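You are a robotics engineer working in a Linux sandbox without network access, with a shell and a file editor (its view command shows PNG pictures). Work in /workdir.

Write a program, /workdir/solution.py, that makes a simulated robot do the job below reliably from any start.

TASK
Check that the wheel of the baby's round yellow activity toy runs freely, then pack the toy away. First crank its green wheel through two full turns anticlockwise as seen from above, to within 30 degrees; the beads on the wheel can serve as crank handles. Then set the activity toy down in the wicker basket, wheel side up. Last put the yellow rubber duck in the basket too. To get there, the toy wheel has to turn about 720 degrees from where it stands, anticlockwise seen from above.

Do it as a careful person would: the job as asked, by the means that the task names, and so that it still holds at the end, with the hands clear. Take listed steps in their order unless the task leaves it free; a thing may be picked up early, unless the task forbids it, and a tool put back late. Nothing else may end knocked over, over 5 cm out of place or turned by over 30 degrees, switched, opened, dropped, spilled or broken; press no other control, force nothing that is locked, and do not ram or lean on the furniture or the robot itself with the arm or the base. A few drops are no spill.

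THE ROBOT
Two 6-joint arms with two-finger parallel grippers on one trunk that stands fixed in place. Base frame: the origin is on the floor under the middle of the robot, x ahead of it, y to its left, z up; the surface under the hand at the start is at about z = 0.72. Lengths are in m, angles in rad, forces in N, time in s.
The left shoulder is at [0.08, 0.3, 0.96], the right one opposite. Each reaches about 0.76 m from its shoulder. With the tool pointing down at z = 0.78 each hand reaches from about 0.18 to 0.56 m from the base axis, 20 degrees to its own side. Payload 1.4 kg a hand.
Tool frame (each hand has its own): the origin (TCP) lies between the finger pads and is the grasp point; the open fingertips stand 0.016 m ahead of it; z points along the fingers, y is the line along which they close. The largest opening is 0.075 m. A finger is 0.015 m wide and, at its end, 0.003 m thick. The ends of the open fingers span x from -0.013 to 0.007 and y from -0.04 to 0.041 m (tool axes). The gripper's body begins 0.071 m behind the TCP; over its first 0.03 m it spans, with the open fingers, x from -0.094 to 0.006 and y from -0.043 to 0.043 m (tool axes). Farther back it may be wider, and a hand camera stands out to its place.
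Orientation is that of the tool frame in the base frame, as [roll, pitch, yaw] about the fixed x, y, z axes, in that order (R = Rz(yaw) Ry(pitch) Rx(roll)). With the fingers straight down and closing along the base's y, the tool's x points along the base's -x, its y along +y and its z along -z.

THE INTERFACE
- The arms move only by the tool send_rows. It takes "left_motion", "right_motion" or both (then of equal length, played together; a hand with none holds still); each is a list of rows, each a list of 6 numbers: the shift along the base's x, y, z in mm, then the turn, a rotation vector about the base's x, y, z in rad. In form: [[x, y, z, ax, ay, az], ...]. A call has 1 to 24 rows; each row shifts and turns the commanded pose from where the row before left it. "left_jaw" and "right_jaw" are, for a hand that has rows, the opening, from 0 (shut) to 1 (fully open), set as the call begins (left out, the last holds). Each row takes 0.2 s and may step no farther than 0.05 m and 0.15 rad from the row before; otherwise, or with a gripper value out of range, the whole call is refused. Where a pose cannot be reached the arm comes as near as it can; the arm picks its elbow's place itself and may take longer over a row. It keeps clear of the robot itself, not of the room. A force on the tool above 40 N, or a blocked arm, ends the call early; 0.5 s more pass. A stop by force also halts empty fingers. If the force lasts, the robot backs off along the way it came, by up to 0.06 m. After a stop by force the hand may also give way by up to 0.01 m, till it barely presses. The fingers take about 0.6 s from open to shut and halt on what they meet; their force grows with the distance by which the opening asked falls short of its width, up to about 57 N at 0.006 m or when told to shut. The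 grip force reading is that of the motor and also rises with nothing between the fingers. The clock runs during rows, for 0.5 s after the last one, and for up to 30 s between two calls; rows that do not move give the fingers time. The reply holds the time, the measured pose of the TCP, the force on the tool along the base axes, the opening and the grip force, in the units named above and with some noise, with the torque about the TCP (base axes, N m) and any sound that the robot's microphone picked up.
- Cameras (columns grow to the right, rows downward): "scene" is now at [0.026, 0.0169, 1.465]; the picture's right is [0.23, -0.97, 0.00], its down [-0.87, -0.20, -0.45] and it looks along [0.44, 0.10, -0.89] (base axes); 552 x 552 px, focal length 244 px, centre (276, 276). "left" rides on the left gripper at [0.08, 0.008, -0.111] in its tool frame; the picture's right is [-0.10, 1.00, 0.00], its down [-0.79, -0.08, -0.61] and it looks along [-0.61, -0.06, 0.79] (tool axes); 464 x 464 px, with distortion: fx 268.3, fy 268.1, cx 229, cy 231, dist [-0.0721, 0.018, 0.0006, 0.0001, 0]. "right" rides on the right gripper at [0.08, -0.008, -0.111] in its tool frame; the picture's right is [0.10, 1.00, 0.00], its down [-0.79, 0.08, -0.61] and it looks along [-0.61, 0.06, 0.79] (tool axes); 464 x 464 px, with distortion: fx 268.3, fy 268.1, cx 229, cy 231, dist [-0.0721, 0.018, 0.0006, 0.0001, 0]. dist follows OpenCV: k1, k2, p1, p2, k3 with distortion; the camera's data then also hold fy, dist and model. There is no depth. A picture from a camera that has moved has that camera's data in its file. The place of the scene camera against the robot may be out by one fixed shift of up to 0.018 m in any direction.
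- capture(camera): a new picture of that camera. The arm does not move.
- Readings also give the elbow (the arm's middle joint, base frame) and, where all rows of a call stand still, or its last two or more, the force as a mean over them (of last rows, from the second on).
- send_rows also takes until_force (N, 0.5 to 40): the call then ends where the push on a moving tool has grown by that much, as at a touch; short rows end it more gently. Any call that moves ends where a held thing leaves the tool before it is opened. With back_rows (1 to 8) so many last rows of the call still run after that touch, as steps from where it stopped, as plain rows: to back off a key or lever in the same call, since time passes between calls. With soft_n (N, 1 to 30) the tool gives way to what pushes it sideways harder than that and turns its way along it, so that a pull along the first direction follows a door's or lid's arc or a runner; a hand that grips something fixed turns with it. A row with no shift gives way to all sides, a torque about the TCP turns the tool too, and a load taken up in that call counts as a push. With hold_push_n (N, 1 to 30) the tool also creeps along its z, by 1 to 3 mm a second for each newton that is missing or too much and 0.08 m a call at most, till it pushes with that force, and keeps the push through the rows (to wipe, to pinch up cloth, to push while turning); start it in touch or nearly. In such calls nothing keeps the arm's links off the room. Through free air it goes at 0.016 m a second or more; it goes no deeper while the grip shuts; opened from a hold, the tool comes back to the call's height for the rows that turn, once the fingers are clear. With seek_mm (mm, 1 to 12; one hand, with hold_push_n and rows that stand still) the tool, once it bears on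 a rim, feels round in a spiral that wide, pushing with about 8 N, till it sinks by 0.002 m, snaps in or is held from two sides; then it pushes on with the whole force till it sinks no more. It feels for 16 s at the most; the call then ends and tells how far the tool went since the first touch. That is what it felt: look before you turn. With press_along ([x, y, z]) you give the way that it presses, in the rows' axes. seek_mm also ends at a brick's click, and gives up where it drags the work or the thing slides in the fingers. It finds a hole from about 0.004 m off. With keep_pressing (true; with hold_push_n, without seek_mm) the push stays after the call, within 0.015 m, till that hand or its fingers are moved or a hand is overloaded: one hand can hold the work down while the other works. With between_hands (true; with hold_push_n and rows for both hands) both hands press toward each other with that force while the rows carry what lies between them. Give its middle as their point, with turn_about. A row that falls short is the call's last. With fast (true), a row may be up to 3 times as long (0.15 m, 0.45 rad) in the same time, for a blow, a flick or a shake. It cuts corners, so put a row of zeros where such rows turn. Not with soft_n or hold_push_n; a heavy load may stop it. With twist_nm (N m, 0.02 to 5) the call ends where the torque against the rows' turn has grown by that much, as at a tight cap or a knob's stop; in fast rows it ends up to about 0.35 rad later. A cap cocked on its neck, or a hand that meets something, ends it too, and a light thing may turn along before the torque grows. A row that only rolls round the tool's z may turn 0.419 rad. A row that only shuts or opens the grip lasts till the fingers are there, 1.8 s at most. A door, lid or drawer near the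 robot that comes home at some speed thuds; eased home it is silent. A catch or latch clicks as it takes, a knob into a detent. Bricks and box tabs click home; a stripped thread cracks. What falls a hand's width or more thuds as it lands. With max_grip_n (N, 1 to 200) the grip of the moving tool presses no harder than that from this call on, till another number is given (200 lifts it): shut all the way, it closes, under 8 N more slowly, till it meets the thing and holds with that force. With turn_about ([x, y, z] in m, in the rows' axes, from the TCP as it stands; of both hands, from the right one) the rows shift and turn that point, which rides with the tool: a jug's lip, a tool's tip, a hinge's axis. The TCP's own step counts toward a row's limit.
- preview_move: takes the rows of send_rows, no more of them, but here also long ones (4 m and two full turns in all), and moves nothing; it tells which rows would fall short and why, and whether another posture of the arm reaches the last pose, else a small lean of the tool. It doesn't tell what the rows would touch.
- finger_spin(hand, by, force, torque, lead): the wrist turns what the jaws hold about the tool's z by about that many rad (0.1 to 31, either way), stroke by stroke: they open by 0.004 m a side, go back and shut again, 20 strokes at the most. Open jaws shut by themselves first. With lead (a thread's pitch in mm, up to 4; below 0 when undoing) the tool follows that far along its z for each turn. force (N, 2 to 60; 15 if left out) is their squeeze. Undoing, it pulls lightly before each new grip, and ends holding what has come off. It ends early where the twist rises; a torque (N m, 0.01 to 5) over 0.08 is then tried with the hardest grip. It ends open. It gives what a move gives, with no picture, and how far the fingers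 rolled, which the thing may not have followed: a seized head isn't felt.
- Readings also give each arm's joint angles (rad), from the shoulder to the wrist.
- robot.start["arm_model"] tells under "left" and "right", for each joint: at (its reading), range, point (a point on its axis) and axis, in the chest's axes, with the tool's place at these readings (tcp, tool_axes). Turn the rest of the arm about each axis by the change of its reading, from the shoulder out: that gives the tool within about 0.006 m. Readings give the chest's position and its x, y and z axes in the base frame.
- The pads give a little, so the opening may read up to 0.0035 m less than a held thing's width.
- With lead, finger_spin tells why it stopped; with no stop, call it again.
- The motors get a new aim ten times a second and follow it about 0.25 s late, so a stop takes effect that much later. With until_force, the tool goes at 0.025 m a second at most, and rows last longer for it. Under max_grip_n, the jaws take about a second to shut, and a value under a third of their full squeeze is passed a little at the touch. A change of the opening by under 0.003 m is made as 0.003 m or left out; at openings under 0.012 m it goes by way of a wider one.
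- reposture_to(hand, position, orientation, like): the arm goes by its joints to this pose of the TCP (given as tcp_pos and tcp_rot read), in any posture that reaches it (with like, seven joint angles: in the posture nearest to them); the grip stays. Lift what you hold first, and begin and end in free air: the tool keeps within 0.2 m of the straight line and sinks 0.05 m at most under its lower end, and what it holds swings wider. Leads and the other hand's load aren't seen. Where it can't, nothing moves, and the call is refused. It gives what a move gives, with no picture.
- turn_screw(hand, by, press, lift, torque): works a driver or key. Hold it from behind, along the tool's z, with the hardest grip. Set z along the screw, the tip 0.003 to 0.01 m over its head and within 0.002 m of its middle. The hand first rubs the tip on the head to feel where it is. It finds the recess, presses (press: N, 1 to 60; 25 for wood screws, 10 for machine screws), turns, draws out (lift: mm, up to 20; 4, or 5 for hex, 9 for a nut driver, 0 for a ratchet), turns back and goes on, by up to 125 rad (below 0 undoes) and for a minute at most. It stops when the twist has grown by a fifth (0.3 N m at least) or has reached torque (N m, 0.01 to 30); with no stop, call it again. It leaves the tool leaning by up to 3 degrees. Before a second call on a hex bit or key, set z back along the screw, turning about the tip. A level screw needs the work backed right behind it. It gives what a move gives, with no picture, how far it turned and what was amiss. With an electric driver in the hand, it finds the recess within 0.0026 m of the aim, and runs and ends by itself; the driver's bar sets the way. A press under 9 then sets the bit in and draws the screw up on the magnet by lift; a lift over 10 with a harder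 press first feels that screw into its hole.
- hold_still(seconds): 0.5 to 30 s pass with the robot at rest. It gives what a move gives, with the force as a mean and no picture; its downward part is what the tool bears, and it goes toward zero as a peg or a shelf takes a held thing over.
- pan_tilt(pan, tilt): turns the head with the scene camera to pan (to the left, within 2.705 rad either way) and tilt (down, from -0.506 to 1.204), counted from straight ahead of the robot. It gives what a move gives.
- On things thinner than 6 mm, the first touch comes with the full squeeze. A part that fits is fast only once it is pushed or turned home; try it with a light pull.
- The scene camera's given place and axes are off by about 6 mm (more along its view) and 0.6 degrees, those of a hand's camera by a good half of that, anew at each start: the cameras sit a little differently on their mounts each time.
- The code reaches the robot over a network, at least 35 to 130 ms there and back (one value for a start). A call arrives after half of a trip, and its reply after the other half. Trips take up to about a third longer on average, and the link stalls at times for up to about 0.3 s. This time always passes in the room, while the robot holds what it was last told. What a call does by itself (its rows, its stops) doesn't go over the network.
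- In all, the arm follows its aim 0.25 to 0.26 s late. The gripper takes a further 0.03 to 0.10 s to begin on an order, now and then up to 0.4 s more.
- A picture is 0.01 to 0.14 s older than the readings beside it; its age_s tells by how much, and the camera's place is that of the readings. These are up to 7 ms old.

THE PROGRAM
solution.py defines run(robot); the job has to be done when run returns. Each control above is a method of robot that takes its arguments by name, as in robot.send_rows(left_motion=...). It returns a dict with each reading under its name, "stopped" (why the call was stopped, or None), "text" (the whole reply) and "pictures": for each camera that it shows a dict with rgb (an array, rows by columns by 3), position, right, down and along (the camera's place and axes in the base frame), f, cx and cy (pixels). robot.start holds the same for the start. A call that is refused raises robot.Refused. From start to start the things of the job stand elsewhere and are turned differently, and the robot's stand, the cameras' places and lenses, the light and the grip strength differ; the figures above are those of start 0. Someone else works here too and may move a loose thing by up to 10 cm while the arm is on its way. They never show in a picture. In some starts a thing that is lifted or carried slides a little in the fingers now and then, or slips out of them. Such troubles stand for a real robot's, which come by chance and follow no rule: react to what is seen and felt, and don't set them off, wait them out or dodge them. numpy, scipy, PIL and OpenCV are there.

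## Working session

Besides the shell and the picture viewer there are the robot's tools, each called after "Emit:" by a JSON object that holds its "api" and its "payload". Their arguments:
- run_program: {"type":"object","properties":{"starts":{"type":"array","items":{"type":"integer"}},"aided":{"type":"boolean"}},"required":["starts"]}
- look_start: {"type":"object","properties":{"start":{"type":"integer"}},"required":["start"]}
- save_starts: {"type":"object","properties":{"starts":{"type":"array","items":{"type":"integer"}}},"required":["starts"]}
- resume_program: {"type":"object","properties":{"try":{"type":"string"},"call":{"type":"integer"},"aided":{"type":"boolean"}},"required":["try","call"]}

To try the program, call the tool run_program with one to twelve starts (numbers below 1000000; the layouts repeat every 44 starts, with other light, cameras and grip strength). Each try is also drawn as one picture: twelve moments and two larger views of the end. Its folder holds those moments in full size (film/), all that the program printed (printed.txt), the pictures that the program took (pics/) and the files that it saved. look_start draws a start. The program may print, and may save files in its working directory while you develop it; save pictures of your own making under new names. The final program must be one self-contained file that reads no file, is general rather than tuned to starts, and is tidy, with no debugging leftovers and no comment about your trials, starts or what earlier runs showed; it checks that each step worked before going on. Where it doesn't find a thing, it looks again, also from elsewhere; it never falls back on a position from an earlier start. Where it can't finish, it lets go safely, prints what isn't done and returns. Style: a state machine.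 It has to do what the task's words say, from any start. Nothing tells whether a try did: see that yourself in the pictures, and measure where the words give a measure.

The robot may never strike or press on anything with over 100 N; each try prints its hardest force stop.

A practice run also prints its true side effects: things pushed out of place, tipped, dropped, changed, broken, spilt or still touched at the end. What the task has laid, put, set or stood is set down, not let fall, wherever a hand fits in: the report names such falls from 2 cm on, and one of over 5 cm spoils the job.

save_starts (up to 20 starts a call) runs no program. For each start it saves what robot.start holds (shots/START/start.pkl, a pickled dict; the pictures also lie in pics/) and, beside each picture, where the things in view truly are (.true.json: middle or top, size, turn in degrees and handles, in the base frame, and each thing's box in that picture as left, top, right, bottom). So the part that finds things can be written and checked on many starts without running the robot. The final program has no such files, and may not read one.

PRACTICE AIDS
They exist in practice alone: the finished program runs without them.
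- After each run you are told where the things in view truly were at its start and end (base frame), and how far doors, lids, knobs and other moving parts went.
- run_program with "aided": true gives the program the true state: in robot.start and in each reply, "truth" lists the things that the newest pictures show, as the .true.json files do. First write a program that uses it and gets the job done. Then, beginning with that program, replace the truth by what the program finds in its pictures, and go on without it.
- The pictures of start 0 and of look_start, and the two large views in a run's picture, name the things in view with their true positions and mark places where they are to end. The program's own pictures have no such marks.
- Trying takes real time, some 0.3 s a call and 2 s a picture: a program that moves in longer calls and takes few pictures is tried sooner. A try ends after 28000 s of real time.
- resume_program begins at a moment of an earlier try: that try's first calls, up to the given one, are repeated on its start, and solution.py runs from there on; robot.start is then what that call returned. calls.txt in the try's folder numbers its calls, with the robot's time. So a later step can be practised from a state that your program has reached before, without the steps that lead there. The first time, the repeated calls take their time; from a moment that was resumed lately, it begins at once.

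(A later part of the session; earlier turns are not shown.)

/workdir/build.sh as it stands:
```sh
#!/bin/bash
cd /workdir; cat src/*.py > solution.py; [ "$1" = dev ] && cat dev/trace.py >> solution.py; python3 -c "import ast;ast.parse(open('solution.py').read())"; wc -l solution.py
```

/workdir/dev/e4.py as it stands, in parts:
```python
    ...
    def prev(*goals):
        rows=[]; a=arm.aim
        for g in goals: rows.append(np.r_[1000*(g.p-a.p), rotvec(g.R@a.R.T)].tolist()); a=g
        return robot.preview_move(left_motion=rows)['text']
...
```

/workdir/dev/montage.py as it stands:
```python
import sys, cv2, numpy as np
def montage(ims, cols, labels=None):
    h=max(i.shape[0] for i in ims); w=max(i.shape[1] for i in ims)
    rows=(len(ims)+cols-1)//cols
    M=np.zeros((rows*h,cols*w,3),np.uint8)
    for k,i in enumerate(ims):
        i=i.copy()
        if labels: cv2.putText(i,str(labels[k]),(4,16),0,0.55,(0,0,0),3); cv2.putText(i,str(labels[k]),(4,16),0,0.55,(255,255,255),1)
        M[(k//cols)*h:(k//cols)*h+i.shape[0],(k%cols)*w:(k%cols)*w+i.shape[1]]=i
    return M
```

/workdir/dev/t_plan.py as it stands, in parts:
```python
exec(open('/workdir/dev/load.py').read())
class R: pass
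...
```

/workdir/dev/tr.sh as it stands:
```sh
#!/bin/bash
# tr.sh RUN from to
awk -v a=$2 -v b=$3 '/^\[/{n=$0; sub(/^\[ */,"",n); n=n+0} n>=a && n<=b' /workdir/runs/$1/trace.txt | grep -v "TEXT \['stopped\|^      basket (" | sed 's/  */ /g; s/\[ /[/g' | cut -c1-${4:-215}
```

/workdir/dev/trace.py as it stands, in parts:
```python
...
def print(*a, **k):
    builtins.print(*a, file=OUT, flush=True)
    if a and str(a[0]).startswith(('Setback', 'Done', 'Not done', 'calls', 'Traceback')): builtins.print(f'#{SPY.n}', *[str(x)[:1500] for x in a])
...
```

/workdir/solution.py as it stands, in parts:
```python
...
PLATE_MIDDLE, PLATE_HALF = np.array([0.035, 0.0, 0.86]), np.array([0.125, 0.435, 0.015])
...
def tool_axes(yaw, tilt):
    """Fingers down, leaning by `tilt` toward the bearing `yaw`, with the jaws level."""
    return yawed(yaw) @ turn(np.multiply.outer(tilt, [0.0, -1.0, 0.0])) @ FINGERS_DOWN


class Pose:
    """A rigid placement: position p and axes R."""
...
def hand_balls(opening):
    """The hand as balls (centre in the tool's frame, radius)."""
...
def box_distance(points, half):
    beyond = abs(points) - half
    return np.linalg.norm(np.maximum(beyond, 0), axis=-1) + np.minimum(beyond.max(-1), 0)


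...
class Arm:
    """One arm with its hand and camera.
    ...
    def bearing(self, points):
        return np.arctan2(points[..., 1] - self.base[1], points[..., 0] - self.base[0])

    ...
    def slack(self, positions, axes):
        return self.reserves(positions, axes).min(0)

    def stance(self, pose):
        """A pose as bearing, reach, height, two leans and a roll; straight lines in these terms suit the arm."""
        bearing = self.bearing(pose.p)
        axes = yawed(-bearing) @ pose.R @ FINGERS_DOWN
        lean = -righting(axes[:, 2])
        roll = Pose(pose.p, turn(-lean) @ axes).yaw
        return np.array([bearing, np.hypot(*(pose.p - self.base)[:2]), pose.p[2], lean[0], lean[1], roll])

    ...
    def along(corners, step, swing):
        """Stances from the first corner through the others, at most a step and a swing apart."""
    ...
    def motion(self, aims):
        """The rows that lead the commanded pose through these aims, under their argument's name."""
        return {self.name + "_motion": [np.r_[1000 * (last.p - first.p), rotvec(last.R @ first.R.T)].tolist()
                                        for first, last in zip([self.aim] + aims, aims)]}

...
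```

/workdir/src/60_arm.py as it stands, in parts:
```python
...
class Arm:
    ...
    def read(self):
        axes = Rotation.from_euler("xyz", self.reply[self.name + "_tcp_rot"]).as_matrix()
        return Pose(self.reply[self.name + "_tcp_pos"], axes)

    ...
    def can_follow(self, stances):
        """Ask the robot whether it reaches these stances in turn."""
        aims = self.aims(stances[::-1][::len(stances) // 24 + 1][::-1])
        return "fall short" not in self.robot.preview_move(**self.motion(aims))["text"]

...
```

Emit:
{"api": "run_program", "payload": {"starts": [93,94,95,96,97,98,99,100,101,102,103,104]}}

```text
start 93: the program ran to its end; ended at 370 s after 315 calls; force stops 0; side effects: none; picture: runs/022_start93/film.png
truly, at the start (base frame, m): toy wheel middle [0.46, -0.003, 0.759], turned to 0.0 degrees (shut 0.0, open 180.0); baby activity toy middle [0.46, -0.005, 0.736], turned -173.0 degrees; wicker basket top [0.428, 0.356, 0.728], turned 167.0 degrees; rubber duck middle [0.522, -0.175, 0.758], turned 139.0 degrees; wicker basket middle [0.428, 0.356, 0.785], turned 167.0 degrees; toy car middle [0.35, -0.32, 0.751], turned -90.0 degrees; right toy key middle [0.411, 0.027, 0.754], slid to -0.0 (shut 0.0, open 0.003); left toy key middle [0.5, 0.038, 0.754], slid to -0.0 (shut 0.0, open 0.003); screwdriver middle [0.718, 0.451, 0.733], turned 42.0 degrees; left teal door handle screw middle [0.648, 0.582, 0.754], turned to -0.0 degrees (shut 0.0, open 720.0); left pink door pivot pin middle [0.697, 0.577, 0.785], slid to -0.0 (shut 0.0, open 0.008)
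truly, at the end (base frame, m): toy wheel middle [0.479, 0.345, 0.767], turned to 714.8 degrees (shut 0.0, open 180.0); baby activity toy middle [0.481, 0.345, 0.744], turned -104.0 degrees; wicker basket top [0.428, 0.356, 0.728], turned 167.0 degrees; rubber duck middle [0.329, 0.348, 0.766], turned 54.0 degrees; wicker basket middle [0.428, 0.356, 0.785], turned 167.0 degrees; toy car middle [0.35, -0.32, 0.751], turned -90.0 degrees; cabinet top panel middle [0.334, -0.815, 0.74], turned -94.0 degrees; left toy key middle [0.454, 0.397, 0.762], slid to -0.0 (shut 0.0, open 0.003); right toy key middle [0.433, 0.31, 0.762], slid to -0.0 (shut 0.0, open 0.003)
truly, parts that move: toy wheel turns from 0 (shut) to 180 (open) degrees: 0 at the start, 0 to 715.2 on the way, 714.8 at the end; right toy key slides from 0 (shut) to 3 (open) mm: -0 at the start, -0 to -0 on the way, -0 at the end; left toy key slides from 0 (shut) to 3 (open) mm: -0 at the start, -0 to -0 on the way, -0 at the end; left teal door handle screw turns from 0 (shut) to 720 (open) degrees: -0 at the start, -0 to -0 on the way, -0 at the end; left pink door pivot pin slides from 0 (shut) to 8 (open) mm: -0 at the start, -0 to -0 on the way, -0 at the end; right pink door handle screw turns from 0 (shut) to 720 (open) degrees: 0 at the start, 0 to 0 on the way, 0 at the end; right pink door pivot pin slides from 0 (shut) to 8 (open) mm: -0 at the start, -0 to -0 on the way, -0 at the end
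#259 Setback: the rubber duck slipped out of the left hand
#260 Setback: the left arm stopped in row 1 (left hand): the held thing left the tool; the commanded pose is now the measured one
#315 Done: the wheel turned 715 degrees; the toy and the duck are in the basket.
#315 calls 315 time 369.8 cpu 18

start 94: the program ran to its end; ended at 326 s after 274 calls; force stops 0; side effects: none; picture: runs/022_start94/film.png
truly, at the start (base frame, m): toy wheel middle [0.384, -0.165, 0.759], turned to 0.0 degrees (shut 0.0, open 180.0); baby activity toy middle [0.382, -0.165, 0.736], turned 76.0 degrees; wicker basket top [0.414, 0.199, 0.728], turned -98.0 degrees; rubber duck middle [0.586, -0.264, 0.758], turned 21.0 degrees; wicker basket middle [0.414, 0.199, 0.785], turned -98.0 degrees; left toy key middle [0.408, -0.218, 0.754], slid to -0.0 (shut 0.0, open 0.003); toy car middle [0.35, -0.42, 0.751], turned -90.0 degrees; right toy key middle [0.43, -0.131, 0.754], slid to -0.0 (shut 0.0, open 0.003); screwdriver middle [0.718, 0.351, 0.733], turned 42.0 degrees; screwdriver middle [0.68, -0.568, 0.731], turned 84.0 degrees; loose right pink cabinet door middle [0.692, 0.627, 0.855], turned 132.0 degrees
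truly, at the end (base frame, m): toy wheel middle [0.409, 0.152, 0.767], turned to 710.8 degrees (shut 0.0, open 180.0); baby activity toy middle [0.407, 0.152, 0.744], turned 92.0 degrees; wicker basket top [0.414, 0.199, 0.728], turned -98.0 degrees; rubber duck middle [0.393, 0.299, 0.766], turned 61.0 degrees; wicker basket middle [0.414, 0.199, 0.785], turned -98.0 degrees; toy car middle [0.35, -0.42, 0.751], turned -90.0 degrees
truly, parts that move: toy wheel turns from 0 (shut) to 180 (open) degrees: 0 at the start, -0.1 to 711.9 on the way, 710.8 at the end; left toy key slides from 0 (shut) to 3 (open) mm: -0 at the start, -0 to -0 on the way, -0 at the end; right toy key slides from 0 (shut) to 3 (open) mm: -0 at the start, -0 to -0 on the way, -0 at the end; right orange cabinet door turns from 0 (shut) to 150 (open) degrees: 0 at the start, 0 to 0 on the way, 0 at the end; left orange cabinet door turns from 0 (shut) to 150 (open) degrees: 0 at the start, 0 to 0 on the way, 0 at the end
#274 Done: the wheel turned 711 degrees; the toy and the duck are in the basket.
#274 calls 274 time 325.9 cpu 18

start 95: the program ran to its end; ended at 452 s after 414 calls; force stops 0; side effects: none; picture: runs/022_start95/film.png
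truly, at the start (base frame, m): toy wheel middle [0.392, -0.045, 0.759], turned to 0.0 degrees (shut 0.0, open 180.0); baby activity toy middle [0.392, -0.043, 0.736], turned -5.0 degrees; wicker basket top [0.388, 0.225, 0.728], turned -178.0 degrees; rubber duck middle [0.58, -0.268, 0.758], turned 2.0 degrees; wicker basket middle [0.388, 0.225, 0.785], turned -178.0 degrees; toy car middle [0.3, -0.32, 0.751], turned -90.0 degrees; right toy key middle [0.434, -0.085, 0.754], slid to -0.0 (shut 0.0, open 0.003); left toy key middle [0.344, -0.077, 0.754], slid to -0.0 (shut 0.0, open 0.003); screwdriver middle [0.63, -0.468, 0.731], turned 84.0 degrees; screwdriver middle [0.668, 0.451, 0.733], turned 42.0 degrees; left teal door pivot pin middle [0.604, 0.547, 0.733], slid to -0.0 (shut 0.0, open 0.008); left teal door handle screw middle [0.598, 0.582, 0.754], turned to -0.0 degrees (shut 0.0, open 720.0); left pink door pivot pin middle [0.647, 0.577, 0.785], slid to -0.0 (shut 0.0, open 0.008)
truly, at the end (base frame, m): toy wheel middle [0.439, 0.227, 0.767], turned to 719.1 degrees (shut 0.0, open 180.0); baby activity toy middle [0.439, 0.229, 0.744], turned -1.0 degrees; wicker basket top [0.388, 0.225, 0.728], turned -178.0 degrees; rubber duck middle [0.292, 0.235, 0.766], turned 132.0 degrees; wicker basket middle [0.388, 0.225, 0.785], turned -178.0 degrees; toy car middle [0.3, -0.32, 0.751], turned -90.0 degrees; cabinet top panel middle [0.284, -0.815, 0.74], turned -94.0 degrees
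truly, parts that move: toy wheel turns from 0 (shut) to 180 (open) degrees: 0 at the start, 0 to 720 on the way, 719.1 at the end; right toy key slides from 0 (shut) to 3 (open) mm: -0 at the start, -0 to -0 on the way, -0 at the end; left toy key slides from 0 (shut) to 3 (open) mm: -0 at the start, -0 to -0 on the way, -0 at the end; left teal door pivot pin slides from 0 (shut) to 8 (open) mm: -0 at the start, -0 to -0 on the way, -0 at the end; left teal door handle screw turns from 0 (shut) to 720 (open) degrees: -0 at the start, -0 to -0 on the way, -0 at the end; left pink door pivot pin slides from 0 (shut) to 8 (open) mm: -0 at the start, -0 to -0 on the way, -0 at the end; right orange cabinet door turns from 0 (shut) to 150 (open) degrees: 0 at the start, 0 to 0 on the way, 0 at the end; left orange cabinet door turns from 0 (shut) to 150 (open) degrees: 0 at the start, 0 to 0 on the way, 0 at the end
#218 Setback: the activity toy slipped out of the left hand
#253 Setback: the activity toy slipped out of the left hand
#329 Setback: the rubber duck slipped out of the right hand
#414 Done: the wheel turned 719 degrees; the toy and the duck are in the basket.
#414 calls 414 time 452.2 cpu 26

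start 96: the program ran to its end; ended at 302 s after 243 calls; force stops 0; side effects: none; picture: runs/022_start96/film.png
truly, at the start (base frame, m): toy wheel middle [0.429, -0.075, 0.759], turned to 0.0 degrees (shut 0.0, open 180.0); baby activity toy middle [0.427, -0.075, 0.736], turned 104.0 degrees; wicker basket top [0.482, 0.285, 0.728], turned 0.0 degrees; rubber duck middle [0.667, -0.264, 0.758], turned -102.0 degrees; wicker basket middle [0.482, 0.285, 0.785], turned 0.0 degrees; toy car middle [0.45, -0.37, 0.751], turned -90.0 degrees; left toy key middle [0.475, -0.109, 0.754], slid to -0.0 (shut 0.0, open 0.003); right toy key middle [0.453, -0.022, 0.754], slid to -0.0 (shut 0.0, open 0.003); screwdriver middle [0.818, 0.401, 0.733], turned 42.0 degrees
truly, at the end (base frame, m): toy wheel middle [0.534, 0.282, 0.767], turned to 720.2 degrees (shut 0.0, open 180.0); baby activity toy middle [0.533, 0.282, 0.744], turned 110.0 degrees; wicker basket top [0.482, 0.285, 0.728], turned 0.0 degrees; rubber duck middle [0.386, 0.292, 0.766], turned -137.0 degrees; wicker basket middle [0.482, 0.285, 0.785], turned 0.0 degrees; toy car middle [0.45, -0.37, 0.751], turned -90.0 degrees
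truly, parts that move: toy wheel turns from 0 (shut) to 180 (open) degrees: 0 at the start, -0.5 to 721.1 on the way, 720.2 at the end; left toy key slides from 0 (shut) to 3 (open) mm: -0 at the start, -0 to -0 on the way, -0 at the end; right toy key slides from 0 (shut) to 3 (open) mm: -0 at the start, -0 to -0 on the way, -0 at the end; right orange cabinet door turns from 0 (shut) to 150 (open) degrees: 0 at the start, 0 to 0 on the way, 0 at the end; right pink door pivot pin slides from 0 (shut) to 8 (open) mm: -0 at the start, -0 to -0 on the way, -0 at the end
#243 Done: the wheel turned 720 degrees; the toy and the duck are in the basket.
#243 calls 243 time 301.8 cpu 19

start 97: the program ran to its end; ended at 279 s after 234 calls; force stops 0; side effects: none; picture: runs/022_start97/film.png
truly, at the start (base frame, m): toy wheel middle [0.286, -0.281, 0.759], turned to 0.0 degrees (shut 0.0, open 180.0); baby activity toy middle [0.285, -0.282, 0.736], turned 134.0 degrees; wicker basket top [0.494, -0.062, 0.728], turned -44.0 degrees; rubber duck middle [0.172, -0.528, 0.758], turned -112.0 degrees; wicker basket middle [0.494, -0.062, 0.785], turned -44.0 degrees; left toy key middle [0.344, -0.288, 0.754], slid to -0.0 (shut 0.0, open 0.003); right toy key middle [0.281, -0.223, 0.754], slid to -0.0 (shut 0.0, open 0.003); microfibre cloth middle [0.731, -0.491, 0.726], its own corners [[0.685, -0.389, 0.723], [0.603, -0.501, 0.732], [0.796, -0.458, 0.728], [0.859, -0.479, 0.724]], 62% lying open; toy car middle [0.021, -0.474, 0.751], turned -135.0 degrees
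truly, at the end (base frame, m): toy wheel middle [0.454, -0.026, 0.767], turned to 719.2 degrees (shut 0.0, open 180.0); baby activity toy middle [0.452, -0.027, 0.744], turned 137.0 degrees; wicker basket top [0.494, -0.062, 0.728], turned -44.0 degrees; rubber duck middle [0.527, -0.151, 0.766], turned 107.0 degrees; wicker basket middle [0.494, -0.062, 0.785], turned -44.0 degrees; toy car middle [0.021, -0.474, 0.751], turned -135.0 degrees; screwdriver middle [0.15, -0.812, 0.731], turned 39.0 degrees
truly, parts that move: toy wheel turns from 0 (shut) to 180 (open) degrees: 0 at the start, 0 to 720.5 on the way, 719.2 at the end; left toy key slides from 0 (shut) to 3 (open) mm: -0 at the start, -0 to -0 on the way, -0 at the end; right toy key slides from 0 (shut) to 3 (open) mm: -0 at the start, -0 to -0 on the way, -0 at the end; left teal door pivot pin slides from 0 (shut) to 8 (open) mm: -0 at the start, -0 to -0 on the way, -0 at the end; right orange cabinet door turns from 0 (shut) to 150 (open) degrees: 0 at the start, 0 to 0 on the way, 0 at the end; left orange cabinet door turns from 0 (shut) to 150 (open) degrees: 0 at the start, 0 to 0 on the way, 0 at the end
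#234 Done: the wheel turned 720 degrees; the toy and the duck are in the basket.
#234 calls 234 time 278.6 cpu 15

start 98: the program ran to its end; ended at 374 s after 322 calls; force stops 0; side effects: none; picture: runs/022_start98/film.png
truly, at the start (base frame, m): toy wheel middle [0.404, -0.123, 0.759], turned to 0.0 degrees (shut 0.0, open 180.0); baby activity toy middle [0.404, -0.125, 0.736], turned -177.0 degrees; wicker basket top [0.411, 0.3, 0.728], turned 149.0 degrees; rubber duck middle [0.654, -0.227, 0.758], turned -158.0 degrees; wicker basket middle [0.411, 0.3, 0.785], turned 149.0 degrees; toy car middle [0.4, -0.32, 0.751], turned -90.0 degrees; right toy key middle [0.357, -0.089, 0.754], slid to -0.0 (shut 0.0, open 0.003); left toy key middle [0.447, -0.085, 0.754], slid to -0.0 (shut 0.0, open 0.003); screwdriver middle [0.73, -0.468, 0.731], turned 84.0 degrees; screwdriver middle [0.768, 0.451, 0.733], turned 42.0 degrees
truly, at the end (base frame, m): toy wheel middle [0.454, 0.279, 0.767], turned to 722.0 degrees (shut 0.0, open 180.0); baby activity toy middle [0.454, 0.277, 0.744], turned 167.0 degrees; wicker basket top [0.411, 0.3, 0.728], turned 149.0 degrees; rubber duck middle [0.359, 0.387, 0.766], turned -78.0 degrees; wicker basket middle [0.411, 0.3, 0.785], turned 149.0 degrees; toy car middle [0.4, -0.32, 0.751], turned -90.0 degrees; right toy key middle [0.419, 0.324, 0.762], slid to -0.0 (shut 0.0, open 0.003); cabinet top panel middle [0.384, -0.815, 0.74], turned -94.0 degrees
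truly, parts that move: toy wheel turns from 0 (shut) to 180 (open) degrees: 0 at the start, 0 to 722.7 on the way, 722 at the end; right toy key slides from 0 (shut) to 3 (open) mm: -0 at the start, -0 to -0 on the way, -0 at the end; left toy key slides from 0 (shut) to 3 (open) mm: -0 at the start, -0 to -0 on the way, -0 at the end; right pink door pivot pin slides from 0 (shut) to 8 (open) mm: -0 at the start, -0 to -0 on the way, -0 at the end; right orange cabinet door turns from 0 (shut) to 150 (open) degrees: 0 at the start, 0 to 0 on the way, 0 at the end
#322 Done: the wheel turned 722 degrees; the toy and the duck are in the basket.
#322 calls 322 time 373.6 cpu 26

start 99: the program ran to its end; ended at 456 s after 376 calls; force stops 0; side effects: none; picture: runs/022_start99/film.png
truly, at the start (base frame, m): toy wheel middle [0.415, -0.105, 0.759], turned to 0.0 degrees (shut 0.0, open 180.0); baby activity toy middle [0.415, -0.103, 0.736], turned 0.0 degrees; wicker basket top [0.408, 0.239, 0.728], turned -14.0 degrees; rubber duck middle [0.692, -0.289, 0.758], turned -158.0 degrees; wicker basket middle [0.408, 0.239, 0.785], turned -14.0 degrees; toy car middle [0.4, -0.42, 0.751], turned -90.0 degrees; left toy key middle [0.37, -0.141, 0.754], slid to -0.0 (shut 0.0, open 0.003); right toy key middle [0.46, -0.141, 0.754], slid to -0.0 (shut 0.0, open 0.003); screwdriver middle [0.768, 0.351, 0.733], turned 42.0 degrees; screwdriver middle [0.73, -0.568, 0.731], turned 84.0 degrees
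truly, at the end (base frame, m): toy wheel middle [0.463, 0.226, 0.767], turned to 715.8 degrees (shut 0.0, open 180.0); baby activity toy middle [0.461, 0.226, 0.744], turned 86.0 degrees; wicker basket top [0.408, 0.239, 0.728], turned -14.0 degrees; rubber duck middle [0.31, 0.236, 0.766], turned -162.0 degrees; wicker basket middle [0.408, 0.239, 0.785], turned -14.0 degrees; toy car middle [0.4, -0.42, 0.751], turned -90.0 degrees
truly, parts that move: toy wheel turns from 0 (shut) to 180 (open) degrees: 0 at the start, 0 to 722.1 on the way, 715.8 at the end; left toy key slides from 0 (shut) to 3 (open) mm: -0 at the start, -0 to -0 on the way, -0 at the end; right toy key slides from 0 (shut) to 3 (open) mm: -0 at the start, -0 to -0 on the way, -0 at the end; left teal door pivot pin slides from 0 (shut) to 8 (open) mm: -0 at the start, -0 to -0 on the way, -0 at the end; left teal door handle screw turns from 0 (shut) to 720 (open) degrees: -0 at the start, -0 to -0 on the way, -0 at the end; left pink door pivot pin slides from 0 (shut) to 8 (open) mm: -0 at the start, -0 to -0 on the way, -0 at the end; right orange cabinet door turns from 0 (shut) to 150 (open) degrees: 0 at the start, 0 to 0 on the way, 0 at the end; left orange cabinet door turns from 0 (shut) to 150 (open) degrees: 0 at the start, 0 to 0 on the way, 0 at the end
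#111 Setback: the wheel did not follow the hand
#162 Setback: the activity toy slipped out of the right hand
#326 Setback: the rubber duck slipped out of the left hand
#376 Done: the wheel turned 716 degrees; the toy and the duck are in the basket.
#376 calls 376 time 456.3 cpu 34

start 100: the program ran to its end; ended at 384 s after 331 calls; force stops 0; side effects: none; picture: runs/022_start100/film.png
truly, at the start (base frame, m): toy wheel middle [0.488, -0.044, 0.759], turned to 0.0 degrees (shut 0.0, open 180.0); baby activity toy middle [0.49, -0.044, 0.736], turned -101.0 degrees; wicker basket top [0.363, 0.252, 0.728], turned -19.0 degrees; rubber duck middle [0.595, -0.313, 0.758], turned 82.0 degrees; wicker basket middle [0.363, 0.252, 0.785], turned -19.0 degrees; toy car middle [0.3, -0.37, 0.751], turned -90.0 degrees; right toy key middle [0.444, -0.081, 0.754], slid to -0.0 (shut 0.0, open 0.003); left toy key middle [0.461, 0.007, 0.754], slid to -0.0 (shut 0.0, open 0.003); screwdriver middle [0.63, -0.518, 0.731], turned 84.0 degrees; screwdriver middle [0.668, 0.401, 0.733], turned 42.0 degrees
truly, at the end (base frame, m): toy wheel middle [0.417, 0.235, 0.767], turned to 712.3 degrees (shut 0.0, open 180.0); baby activity toy middle [0.419, 0.234, 0.744], turned -104.0 degrees; wicker basket top [0.363, 0.252, 0.728], turned -19.0 degrees; rubber duck middle [0.289, 0.315, 0.766], turned 172.0 degrees; wicker basket middle [0.363, 0.252, 0.785], turned -19.0 degrees; toy car middle [0.3, -0.37, 0.751], turned -90.0 degrees; cabinet top panel middle [0.284, -0.865, 0.74], turned -94.0 degrees; left toy key middle [0.393, 0.287, 0.762], slid to -0.0 (shut 0.0, open 0.003)
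truly, parts that move: toy wheel turns from 0 (shut) to 180 (open) degrees: 0 at the start, 0 to 713 on the way, 712.3 at the end; right toy key slides from 0 (shut) to 3 (open) mm: -0 at the start, -0 to -0 on the way, -0 at the end; left toy key slides from 0 (shut) to 3 (open) mm: -0 at the start, -0 to -0 on the way, -0 at the end; left orange cabinet door turns from 0 (shut) to 150 (open) degrees: 0 at the start, 0 to 0 on the way, 0 at the end; right orange cabinet door turns from 0 (shut) to 150 (open) degrees: 0 at the start, 0 to 0 on the way, 0 at the end
#331 Done: the wheel turned 712 degrees; the toy and the duck are in the basket.
#331 calls 331 time 383.5 cpu 21

start 101: the program ran to its end; ended at 476 s after 378 calls; force stops 0; side effects: none; picture: runs/022_start101/film.png
truly, at the start (base frame, m): toy wheel middle [0.431, -0.178, 0.759], turned to 0.0 degrees (shut 0.0, open 180.0); baby activity toy middle [0.43, -0.177, 0.736], turned 46.0 degrees; wicker basket top [0.403, 0.171, 0.728], turned 4.0 degrees; rubber duck middle [0.693, -0.262, 0.758], turned -151.0 degrees; wicker basket middle [0.403, 0.171, 0.785], turned 4.0 degrees; left toy key middle [0.426, -0.236, 0.754], slid to -0.0 (shut 0.0, open 0.003); toy car middle [0.4, -0.42, 0.751], turned -90.0 degrees; right toy key middle [0.489, -0.171, 0.754], slid to -0.0 (shut 0.0, open 0.003); screwdriver middle [0.768, 0.351, 0.733], turned 42.0 degrees; screwdriver middle [0.73, -0.568, 0.731], turned 84.0 degrees
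truly, at the end (base frame, m): toy wheel middle [0.352, 0.161, 0.767], turned to 713.4 degrees (shut 0.0, open 180.0); baby activity toy middle [0.352, 0.163, 0.744], turned 7.0 degrees; wicker basket top [0.403, 0.171, 0.728], turned 4.0 degrees; rubber duck middle [0.499, 0.212, 0.766], turned -123.0 degrees; wicker basket middle [0.403, 0.171, 0.785], turned 4.0 degrees; toy car middle [0.4, -0.42, 0.751], turned -90.0 degrees
truly, parts that move: toy wheel turns from 0 (shut) to 180 (open) degrees: 0 at the start, 0 to 714.9 on the way, 713.4 at the end; left toy key slides from 0 (shut) to 3 (open) mm: -0 at the start, -0 to -0 on the way, -0 at the end; right toy key slides from 0 (shut) to 3 (open) mm: -0 at the start, -0 to -0 on the way, -0 at the end; right orange cabinet door turns from 0 (shut) to 150 (open) degrees: 0 at the start, 0 to 0 on the way, 0 at the end; right orange door handle screw turns from 0 (shut) to 720 (open) degrees: 0 at the start, 0 to 0 on the way, 0 at the end; left orange cabinet door turns from 0 (shut) to 150 (open) degrees: 0 at the start, 0 to 0 on the way, 0 at the end; left pink door pivot pin slides from 0 (shut) to 8 (open) mm: -0 at the start, -0 to -0 on the way, -0 at the end
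#327 Setback: the rubber duck slipped out of the left hand
#378 Done: the wheel turned 713 degrees; the toy and the duck are in the basket.
#378 calls 378 time 475.5 cpu 41

start 102: the program ran to its end; ended at 351 s after 264 calls; force stops 0; side effects: none; picture: runs/022_start102/film.png
truly, at the start (base frame, m): toy wheel middle [0.283, -0.277, 0.759], turned to 0.0 degrees (shut 0.0, open 180.0); baby activity toy middle [0.281, -0.276, 0.736], turned 88.0 degrees; wicker basket top [0.49, -0.037, 0.728], turned 145.0 degrees; rubber duck middle [0.231, -0.499, 0.758], turned -160.0 degrees; wicker basket middle [0.49, -0.037, 0.785], turned 145.0 degrees; left toy key middle [0.317, -0.323, 0.754], slid to -0.0 (shut 0.0, open 0.003); right toy key middle [0.321, -0.233, 0.754], slid to -0.0 (shut 0.0, open 0.003); microfibre cloth middle [0.731, -0.491, 0.726], its own corners [[0.685, -0.389, 0.723], [0.603, -0.501, 0.732], [0.796, -0.458, 0.728], [0.859, -0.479, 0.724]], 62% lying open; toy car middle [0.021, -0.474, 0.751], turned -135.0 degrees
truly, at the end (base frame, m): toy wheel middle [0.437, -0.014, 0.767], turned to 719.8 degrees (shut 0.0, open 180.0); baby activity toy middle [0.436, -0.013, 0.744], turned 59.0 degrees; wicker basket top [0.49, -0.037, 0.728], turned 145.0 degrees; rubber duck middle [0.544, -0.13, 0.766], turned -151.0 degrees; wicker basket middle [0.49, -0.037, 0.785], turned 145.0 degrees; toy car middle [0.021, -0.474, 0.751], turned -135.0 degrees; screwdriver middle [0.15, -0.812, 0.731], turned 39.0 degrees
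truly, parts that move: toy wheel turns from 0 (shut) to 180 (open) degrees: 0 at the start, 0 to 720.9 on the way, 719.8 at the end; left toy key slides from 0 (shut) to 3 (open) mm: -0 at the start, -0 to -0 on the way, -0 at the end; right toy key slides from 0 (shut) to 3 (open) mm: -0 at the start, -0 to -0 on the way, -0 at the end; right orange cabinet door turns from 0 (shut) to 150 (open) degrees: 0 at the start, 0 to 0 on the way, 0 at the end; left orange cabinet door turns from 0 (shut) to 150 (open) degrees: 0 at the start, 0 to 0 on the way, 0 at the end; left pink door pivot pin slides from 0 (shut) to 8 (open) mm: -0 at the start, -0 to -0 on the way, -0 at the end
#159 Setback: the right arm fell short
#170 Setback: the right arm fell short
#183 Setback: the right arm fell short
#264 Done: the wheel turned 720 degrees; the toy and the duck are in the basket.
#264 calls 264 time 350.7 cpu 26

start 103: the program ran to its end; ended at 456 s after 415 calls; force stops 0; side effects: none; picture: runs/022_start103/film.png
truly, at the start (base frame, m): toy wheel middle [0.494, -0.072, 0.759], turned to 0.0 degrees (shut 0.0, open 180.0); baby activity toy middle [0.494, -0.074, 0.736], turned 180.0 degrees; wicker basket top [0.435, 0.271, 0.728], turned -174.0 degrees; rubber duck middle [0.489, -0.336, 0.758], turned 139.0 degrees; wicker basket middle [0.435, 0.271, 0.785], turned -174.0 degrees; toy car middle [0.35, -0.37, 0.751], turned -90.0 degrees; right toy key middle [0.449, -0.036, 0.754], slid to -0.0 (shut 0.0, open 0.003); left toy key middle [0.539, -0.036, 0.754], slid to -0.0 (shut 0.0, open 0.003); screwdriver middle [0.68, -0.518, 0.731], turned 84.0 degrees; screwdriver middle [0.718, 0.401, 0.733], turned 42.0 degrees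; left pink door handle screw middle [0.69, 0.562, 0.806], turned to -0.0 degrees (shut 0.0, open 720.0)
truly, at the end (base frame, m): toy wheel middle [0.394, 0.267, 0.767], turned to 709.4 degrees (shut 0.0, open 180.0); baby activity toy middle [0.394, 0.265, 0.744], turned -177.0 degrees; wicker basket top [0.435, 0.271, 0.728], turned -174.0 degrees; rubber duck middle [0.535, 0.305, 0.766], turned 160.0 degrees; wicker basket middle [0.435, 0.271, 0.785], turned -174.0 degrees; toy car middle [0.35, -0.37, 0.751], turned -90.0 degrees; right toy key middle [0.347, 0.301, 0.762], slid to -0.0 (shut 0.0, open 0.003); left toy key middle [0.437, 0.306, 0.762], slid to -0.0 (shut 0.0, open 0.003); cabinet top panel middle [0.334, -0.865, 0.74], turned -94.0 degrees
truly, parts that move: toy wheel turns from 0 (shut) to 180 (open) degrees: 0 at the start, 0 to 716.9 on the way, 709.4 at the end; right toy key slides from 0 (shut) to 3 (open) mm: -0 at the start, -0 to -0 on the way, -0 at the end; left toy key slides from 0 (shut) to 3 (open) mm: -0 at the start, -0 to -0 on the way, -0 at the end; left pink door handle screw turns from 0 (shut) to 720 (open) degrees: -0 at the start, -0 to -0 on the way, -0 at the end; left teal door pivot pin slides from 0 (shut) to 8 (open) mm: -0 at the start, -0 to -0 on the way, -0 at the end; left teal door handle screw turns from 0 (shut) to 720 (open) degrees: -0 at the start, -0 to -0 on the way, -0 at the end; left pink door pivot pin slides from 0 (shut) to 8 (open) mm: -0 at the start, -0 to -0 on the way, -0 at the end
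#224 Setback: the activity toy slipped out of the left hand
#274 Setback: the activity toy slipped out of the left hand
#415 Done: the wheel turned 710 degrees; the toy and the duck are in the basket.
#415 calls 415 time 455.7 cpu 26

start 104: the program ran to its end; ended at 311 s after 251 calls; force stops 0; side effects: none; picture: runs/022_start104/film.png
truly, at the start (base frame, m): toy wheel middle [0.354, -0.151, 0.759], turned to 0.0 degrees (shut 0.0, open 180.0); baby activity toy middle [0.356, -0.152, 0.736], turned -129.0 degrees; wicker basket top [0.464, 0.229, 0.728], turned -85.0 degrees; rubber duck middle [0.561, -0.212, 0.758], turned 28.0 degrees; wicker basket middle [0.464, 0.229, 0.785], turned -85.0 degrees; toy car middle [0.35, -0.42, 0.751], turned -90.0 degrees; right toy key middle [0.298, -0.163, 0.754], slid to -0.0 (shut 0.0, open 0.003); left toy key middle [0.354, -0.093, 0.754], slid to -0.0 (shut 0.0, open 0.003); screwdriver middle [0.718, 0.351, 0.733], turned 42.0 degrees; screwdriver middle [0.68, -0.568, 0.731], turned 84.0 degrees; loose right pink cabinet door middle [0.692, 0.627, 0.855], turned 132.0 degrees
truly, at the end (base frame, m): toy wheel middle [0.467, 0.176, 0.767], turned to 712.8 degrees (shut 0.0, open 180.0); baby activity toy middle [0.467, 0.174, 0.744], turned -177.0 degrees; wicker basket top [0.464, 0.229, 0.728], turned -85.0 degrees; rubber duck middle [0.43, 0.315, 0.766], turned 55.0 degrees; wicker basket middle [0.464, 0.229, 0.785], turned -85.0 degrees; toy car middle [0.35, -0.42, 0.751], turned -90.0 degrees
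truly, parts that move: toy wheel turns from 0 (shut) to 180 (open) degrees: 0 at the start, -0.4 to 716.6 on the way, 712.8 at the end; right toy key slides from 0 (shut) to 3 (open) mm: -0 at the start, -0 to -0 on the way, -0 at the end; left toy key slides from 0 (shut) to 3 (open) mm: -0 at the start, -0 to -0 on the way, -0 at the end; right orange cabinet door turns from 0 (shut) to 150 (open) degrees: 0 at the start, 0 to 0 on the way, 0 at the end; left orange cabinet door turns from 0 (shut) to 150 (open) degrees: 0 at the start, 0 to 0 on the way, 0 at the end
#251 Done: the wheel turned 713 degrees; the toy and the duck are in the basket.
#251 calls 251 time 310.8 cpu 22
```

```bash
cd /workdir; dev/tr.sh 022_start93 245 285 | grep -v "basket by head" | cut -c1-220; echo; dev/tr.sh 022_start99 92 122 | grep -v "basket by head"| cut -c1-200; echo;  dev/tr.sh 022_start102 145 200 | grep -v "basket by head"| cut -c1-330
```

```text
[249 288.3] grip
 #251 duck q 0.93 at [0.466 -0.017 0.75 ] yaw 118 lean 0.0 in tool [-4.5 -3.2 32.5] miss [-4.7 8. 28.2] gap 0.0677 
 #253 duck q 0.93 at [0.465 -0.016 0.75 ] yaw 118 lean 0.0 in tool [0.3 0.4 8.3] miss [1.8 -2. 6.3] gap 0.0677 
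 #257 duck q 0.86 at [0.465 -0.015 0.75 ] yaw 118 lean 0.0 in tool [-5. 0.8 2.5] miss [-1.2 -0.1 -0.7] gap 0.0677 
[258 296.1] lift
 STOP stopped in row 6 (left hand): the held thing left the tool; the commanded pose is now the measured one
Setback: the rubber duck slipped out of the left hand
[259 299.0] recover
 STOP stopped in row 1 (left hand): the held thing left the tool; the commanded pose is now the measured one
Setback: the left arm stopped in row 1 (left hand): the held thing left the tool; the commanded pose is now the measured one
[260 300.1] recover
[263 303.8] survey
[267 311.1] decide
 plan left rubber duck cost 2.9 yaw 107 tilt 0 stroke 0 stop False
[267 311.1] approach
 #273 duck q 0.90 at [0.445 0.004 0.749] yaw 93 lean 0.0 in tool [-9.2 2.7 75.3] miss [0.2 -5.2 72.4] gap 0.068 
[273 322.8] grip
 #275 duck q 0.93 at [0.446 0.005 0.75 ] yaw 94 lean 0.0 in tool [-7.4 2. 33.8] miss [0.2 -3.5 30.8] gap 0.068 
 #277 duck q 0.94 at [0.446 0.005 0.751] yaw 93 lean 0.0 in tool [-4.1 0.2 8.7] miss [0.2 -0.2 5.7] gap 0.068 
 #283 duck q 0.92 at [0.445 0.004 0.752] yaw 93 lean 0.0 in tool [-3. -0. 3.] miss [0.3 0.9 -0.1] gap 0.068 
[284 331.9] lift
[285 333.8] carry_to_basket
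 lowered: miss [0.4 0.5 -2.6] trail [3.1 2. 10.4] z [134.3 111.3 89.7 67.3 43.5 21.8 17.2 14.5 10.6 6.3 2.6 -1.2 -1.5 -1.6] Fz [0.5, 1.8, 0.7, 1.8, 1.3, 1.9, 0.5, 0.8, 1.2, 0.4, 0.3, 1.6, 5.6, 6.3]

[97 114.4] grip
 #100 toy q 0.90 at [0.426 -0.111 0.739] yaw -5 lean 0.0 in tool [-2.3 -0.7 38.9] miss [0.8 0.4 25.4] turned 543.5 skew [0.3 4.7] gap 0.0707 
 #102 toy q 0.88 at [0.426 -0.11 0.739] yaw -5 lean 0.0 in tool [-0.7 0.7 19.8] miss [-0.3 -1.4 6.3] turned 543.4 skew [0.5 4.6] gap 0.0707 
 #104 toy q 0.85 at [0.425 -0.11 0.739] yaw -5 lean 0.0 in tool [-0.7 0.2 12.8] miss [0.1 -1.3 -0.7] turned 543.4 skew [0.5 4.8] gap 0.0707 
[105 120.3] crank
 #111 toy q 0.95 at [0.426 -0.112 0.74 ] yaw 93 lean 0.0 in tool [-2.4 -3.3 68.9] miss [-2.1 -3.8 55.5] turned 620.6 skew [0.3 4.2] gap 0.0709 
Setback: the wheel did not follow the hand
[111 131.4] recover
[111 131.4] survey
[115 138.9] decide
 plan right activity toy cost 3.5 yaw -7 tilt 0 stroke 99 stop False
[115 138.9] approach
 #120 toy q 0.95 at [0.428 -0.113 0.739] yaw 93 lean 0.0 in tool [-5.4 -1.1 80.9] miss [-3.7 -0.1 67.4] turned 621.0 skew [0.1 4.1] gap 0.0709 
[120 145.9] grip
 #125 toy q 0.89 at [0.427 -0.114 0.739] yaw 93 lean 0.0 in tool [-0. 0. 39.1] miss [1.9 0.7 25.6] turned 621.1 skew [0.1 4.3] gap 0.0709 
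 #130 toy q 0.86 at [0.427 -0.114 0.739] yaw 93 lean 0.0 in tool [-0.6 -0. 19.6] miss [1.3 0.5 6.1] turned 621.1 skew [0.1 4.3] gap 0.0709 
 #136 toy q 0.82 at [0.428 -0.114 0.74 ] yaw 93 lean 0.0 in tool [-3.6 0.2 12.6] miss [-1.3 -0.7 -0.9] turned 621.4 skew [-0.2 4.5] gap 0.0709 

[147 191.9] decide
 plan right rubber duck cost 8.9 yaw 79 tilt 0 stroke 0 stop True
[147 191.9] approach
 #153 duck q 0.86 at [0.227 -0.422 0.751] yaw -162 lean 0.0 in tool [-3. 2.4 65.4] miss [2.4 -1.1 62.4] gap 0.0679 
[153 203.9] grip
 #155 duck q 0.85 at [0.227 -0.421 0.752] yaw -162 lean 0.0 in tool [-3.3 2.2 29. ] miss [1.7 -1. 26. ] gap 0.0679 
 #157 duck q 0.86 at [0.227 -0.421 0.752] yaw -163 lean 0.0 in tool [-3.9 0.2 10. ] miss [0.2 -0.1 7. ] gap 0.0679 
 TEXT ["right hand out of reach, approached as far as the arm can: row 1 (row 1: the arm would meet the robot's body; short by 0.006 m and 0.0 rad)"]
Setback: the right arm fell short
[159 208.7] recover
[160 210.4] survey
[163 214.8] decide
 plan right rubber duck cost 11.8 yaw 70 tilt 8 stroke 0 stop False
[163 214.8] approach
 #168 duck q 0.82 at [0.227 -0.422 0.751] yaw -163 lean 0.0 in tool [-6.4 -0.6 69.9] miss [-9.9 -5.3 66. ] gap 0.0679 
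[168 223.7] grip
 TEXT ["right hand out of reach, approached as far as the arm can: row 4 (row 4: the arm would meet the robot's body; short by 0.004 m and 0.0 rad)"]
Setback: the right arm fell short
[170 226.2] recover
[171 227.9] survey
[174 232.1] decide
 plan right rubber duck cost 16.3 yaw 70 tilt 8 stroke 0 stop False
[174 232.1] approach
 #179 duck q 0.82 at [0.228 -0.422 0.75 ] yaw -162 lean 0.0 in tool [-6. 0.9 69.6] miss [-8.9 -6.1 65.8] gap 0.0679 
[179 241.0] grip
 #181 duck q 0.89 at [0.228 -0.42 0.751] yaw -163 lean 0.0 in tool [-4.8 4.7 32.2] miss [-2. -6.3 28.8] gap 0.0679 
 TEXT ["right hand out of reach, approached as far as the arm can: row 1 (row 1: the arm would meet the robot's body; short by 0.012 m and 0.0 rad)"]
Setback: the right arm fell short
[183 244.5] recover
[184 246.2] survey
[187 250.4] decide
 plan right rubber duck cost 20.2 yaw 79 tilt 0 stroke 0 stop True
[187 250.4] approach
 #192 duck q 0.88 at [0.227 -0.422 0.75 ] yaw -163 lean 0.0 in tool [-3.5 -1. 70. ] miss [0. 0.7 67. ] gap 0.0679 
[192 259.3] grip
 #194 duck q 0.85 at [0.227 -0.422 0.752] yaw -162 lean 0.0 in tool [-3.2 2. 29.3] miss [1.6 -1. 26.3] gap 0.0679 
 #196 duck q 0.80 at [0.226 -0.421 0.752] yaw -162 lean 0.0 in tool [-4.2 0. 7.8] miss [-0.2 -0.2 4.8] gap 0.0679 
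 #198 duck q 0.79 at [0.227 -0.421 0.752] yaw -162 lean 0.0 in tool [-4.2 0.3 3.1] miss [0. -0.4 0.1] gap 0.0679 
[199 265.3] lift
```

```bash
cd /workdir; cat src/*.py > solution.py; cat >> solution.py <<'E'

import pickle
def run(robot):
    arm = Arm(robot, "right") if "arm_model" in robot.start else None
    rng = np.random.default_rng(1); out = []
    while len(out) < 500:
        p = np.array([rng.uniform(0.1, 0.32), rng.uniform(-0.56, -0.05), rng.choice([0.77, 0.77, 0.80, 0.84])])
        R = tool_axes(arm.bearing(p) + rng.uniform(-2, 2), rng.choice([0, 0, 0.14, 0.28]))
        if arm.slack(p, R) < 0.05: continue
        balls = hand_balls(0.068); pts = p + balls[:, :3] @ R.T
        c = (box_distance(pts - PLATE_MIDDLE, PLATE_HALF) - balls[:, 3]).min()
        if not -0.02 < c < 0.06: continue
        s = arm.stance(Pose(p, R)); far = s + [0, 0.1, 0, 0, 0, 0]
        aims = arm.aims(arm.along([arm.stance(arm.read), far, s], 0.1, 0.5))
        t = robot.preview_move(**arm.motion(aims))["text"]
        out.append((p, R, c, len(aims), t))
    pickle.dump(out, open('prev.pkl', 'wb'))
E
```

```text
(no output)
```

Emit:
{"api": "run_program", "payload": {"starts": [102], "aided": true}}

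```text
start 102: the program ran to its end; ended at 72 s after 500 calls; force stops 0; side effects: none; picture: runs/023_start102/film.png
truly, at the start (base frame, m): toy wheel middle [0.283, -0.277, 0.759], turned to 0.0 degrees (shut 0.0, open 180.0); baby activity toy middle [0.281, -0.276, 0.736], turned 88.0 degrees; wicker basket top [0.49, -0.037, 0.728], turned 145.0 degrees; rubber duck middle [0.231, -0.499, 0.758], turned -160.0 degrees; wicker basket middle [0.49, -0.037, 0.785], turned 145.0 degrees; left toy key middle [0.317, -0.323, 0.754], slid to -0.0 (shut 0.0, open 0.003); right toy key middle [0.321, -0.233, 0.754], slid to -0.0 (shut 0.0, open 0.003); microfibre cloth middle [0.731, -0.491, 0.726], its own corners [[0.685, -0.389, 0.723], [0.603, -0.501, 0.732], [0.796, -0.458, 0.728], [0.859, -0.479, 0.724]], 62% lying open; toy car middle [0.021, -0.474, 0.751], turned -135.0 degrees
truly, at the end (base frame, m): toy wheel middle [0.283, -0.277, 0.759], turned to 0.0 degrees (shut 0.0, open 180.0); baby activity toy middle [0.281, -0.276, 0.736], turned 88.0 degrees; wicker basket top [0.49, -0.037, 0.728], turned 145.0 degrees; rubber duck middle [0.231, -0.499, 0.758], turned -160.0 degrees; wicker basket middle [0.49, -0.037, 0.785], turned 145.0 degrees; left toy key middle [0.317, -0.323, 0.754], slid to -0.0 (shut 0.0, open 0.003); right toy key middle [0.321, -0.233, 0.754], slid to -0.0 (shut 0.0, open 0.003); microfibre cloth middle [0.731, -0.491, 0.726], its own corners [[0.685, -0.389, 0.723], [0.603, -0.501, 0.732], [0.796, -0.458, 0.728], [0.859, -0.479, 0.724]], 62% lying open; toy car middle [0.021, -0.474, 0.751], turned -135.0 degrees
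truly, parts that move: toy wheel turns from 0 (shut) to 180 (open) degrees: 0 at the start, 0 to 0 on the way, 0 at the end; left toy key slides from 0 (shut) to 3 (open) mm: -0 at the start, -0 to -0 on the way, -0 at the end; right toy key slides from 0 (shut) to 3 (open) mm: -0 at the start, -0 to -0 on the way, -0 at the end
```

```bash
cd /workdir; ./build.sh dev; cat > dev/t_prev.py <<'E'
exec(open('/workdir/dev/load.py').read())
import re
from collections import Counter
O=pickle.load(open('runs/023_start102/prev.pkl','rb'))
print(Counter(re.sub(r'[\d.]+','#',o[4].split('\n')[0])[:150] for o in O).most_common(8))
rows=[]
balls=hand_balls(0.068)
for p,R,c,n,t in O:
    body="robot's body" in t; bad='fall short' in t
    d=box_distance(p+balls[:,:3]@R.T-PLATE_MIDDLE,PLATE_HALF)-balls[:,3]
    rows.append((c,bad,body,d.argmin(),*p))
A=np.array(rows,float)
for lo in np.arange(-0.02,0.06,0.005):
    m=(A[:,0]>=lo)&(A[:,0]<lo+0.005)
    print('%.3f n %d bad %d body %d'%(lo,m.sum(),A[m,1].sum(),A[m,2].sum()), 'bad balls',dict(Counter(A[m&(A[:,2]>0),3].astype(int).tolist())),'ok balls',dict(Counter(A[m&(A[:,1]==0),3].astype(int).tolist())))
print(A[(A[:,2]>0)&(A[:,0]>0.025)])
E
python3 dev/t_prev.py
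```

```text
1758 solution.py
[('every row is in reach', 343), ("right hand would fall short: row # (row #: the arm would meet the robot's body; short by # m and # rad; no clear posture reaches the last pose from he", 121), ("right hand would fall short: row #, # (row #: the arm would meet the robot's body; short by # m and # rad; no clear posture reaches the last pose from", 29), ("right hand would fall short: row #, #, # (row #: the arm would meet the robot's body; short by # m and # rad; no clear posture reaches the last pose f", 7)]
-0.020 n 95 bad 90 body 90 bad balls {10: 15, 6: 3, 1: 54, 5: 4, 22: 4, 17: 1, 14: 3, 15: 3, 7: 1, 4: 2} ok balls {22: 5}
-0.015 n 18 bad 13 body 13 bad balls {16: 1, 6: 2, 1: 4, 15: 1, 8: 1, 14: 2, 7: 1, 17: 1} ok balls {22: 5}
-0.010 n 37 bad 23 body 23 bad balls {17: 1, 3: 2, 22: 6, 2: 3, 6: 4, 8: 1, 11: 2, 14: 1, 13: 1, 1: 1, 4: 1} ok balls {22: 14}
-0.005 n 25 bad 14 body 14 bad balls {13: 3, 11: 2, 4: 4, 22: 1, 6: 2, 3: 1, 2: 1} ok balls {22: 9, 5: 2}
0.000 n 37 bad 11 body 11 bad balls {4: 4, 6: 1, 5: 2, 15: 2, 13: 1, 2: 1} ok balls {22: 18, 2: 2, 6: 1, 3: 1, 11: 1, 13: 3}
0.005 n 44 bad 5 body 5 bad balls {22: 1, 14: 1, 13: 1, 11: 2} ok balls {22: 25, 4: 3, 5: 1, 6: 1, 12: 1, 13: 4, 2: 1, 11: 2, 3: 1}
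0.010 n 24 bad 0 body 0 bad balls {} ok balls {22: 13, 4: 3, 12: 2, 15: 2, 13: 2, 2: 1, 14: 1}
0.015 n 28 bad 1 body 1 bad balls {2: 1} ok balls {22: 18, 11: 4, 3: 1, 4: 2, 13: 1, 10: 1}
0.020 n 22 bad 0 body 0 bad balls {} ok balls {14: 1, 4: 3, 13: 1, 6: 2, 2: 2, 11: 1, 15: 2, 10: 1, 22: 7, 12: 1, 3: 1}
0.025 n 23 bad 0 body 0 bad balls {} ok balls {22: 14, 2: 2, 4: 2, 6: 4, 13: 1}
0.030 n 35 bad 0 body 0 bad balls {} ok balls {22: 19, 3: 2, 11: 3, 6: 2, 15: 1, 5: 2, 2: 1, 13: 2, 14: 1, 4: 2}
0.035 n 20 bad 0 body 0 bad balls {} ok balls {22: 14, 13: 3, 4: 1, 6: 2}
0.040 n 20 bad 0 body 0 bad balls {} ok balls {4: 1, 13: 1, 22: 7, 2: 4, 15: 1, 5: 2, 3: 1, 14: 2, 11: 1}
0.045 n 30 bad 0 body 0 bad balls {} ok balls {4: 3, 22: 21, 15: 2, 6: 1, 2: 2, 14: 1}
0.050 n 23 bad 0 body 0 bad balls {} ok balls {4: 5, 22: 10, 6: 1, 14: 2, 13: 3, 5: 1, 2: 1}
0.055 n 19 bad 0 body 0 bad balls {} ok balls {22: 7, 4: 5, 13: 2, 6: 2, 11: 1, 15: 1, 5: 1}
[]
```

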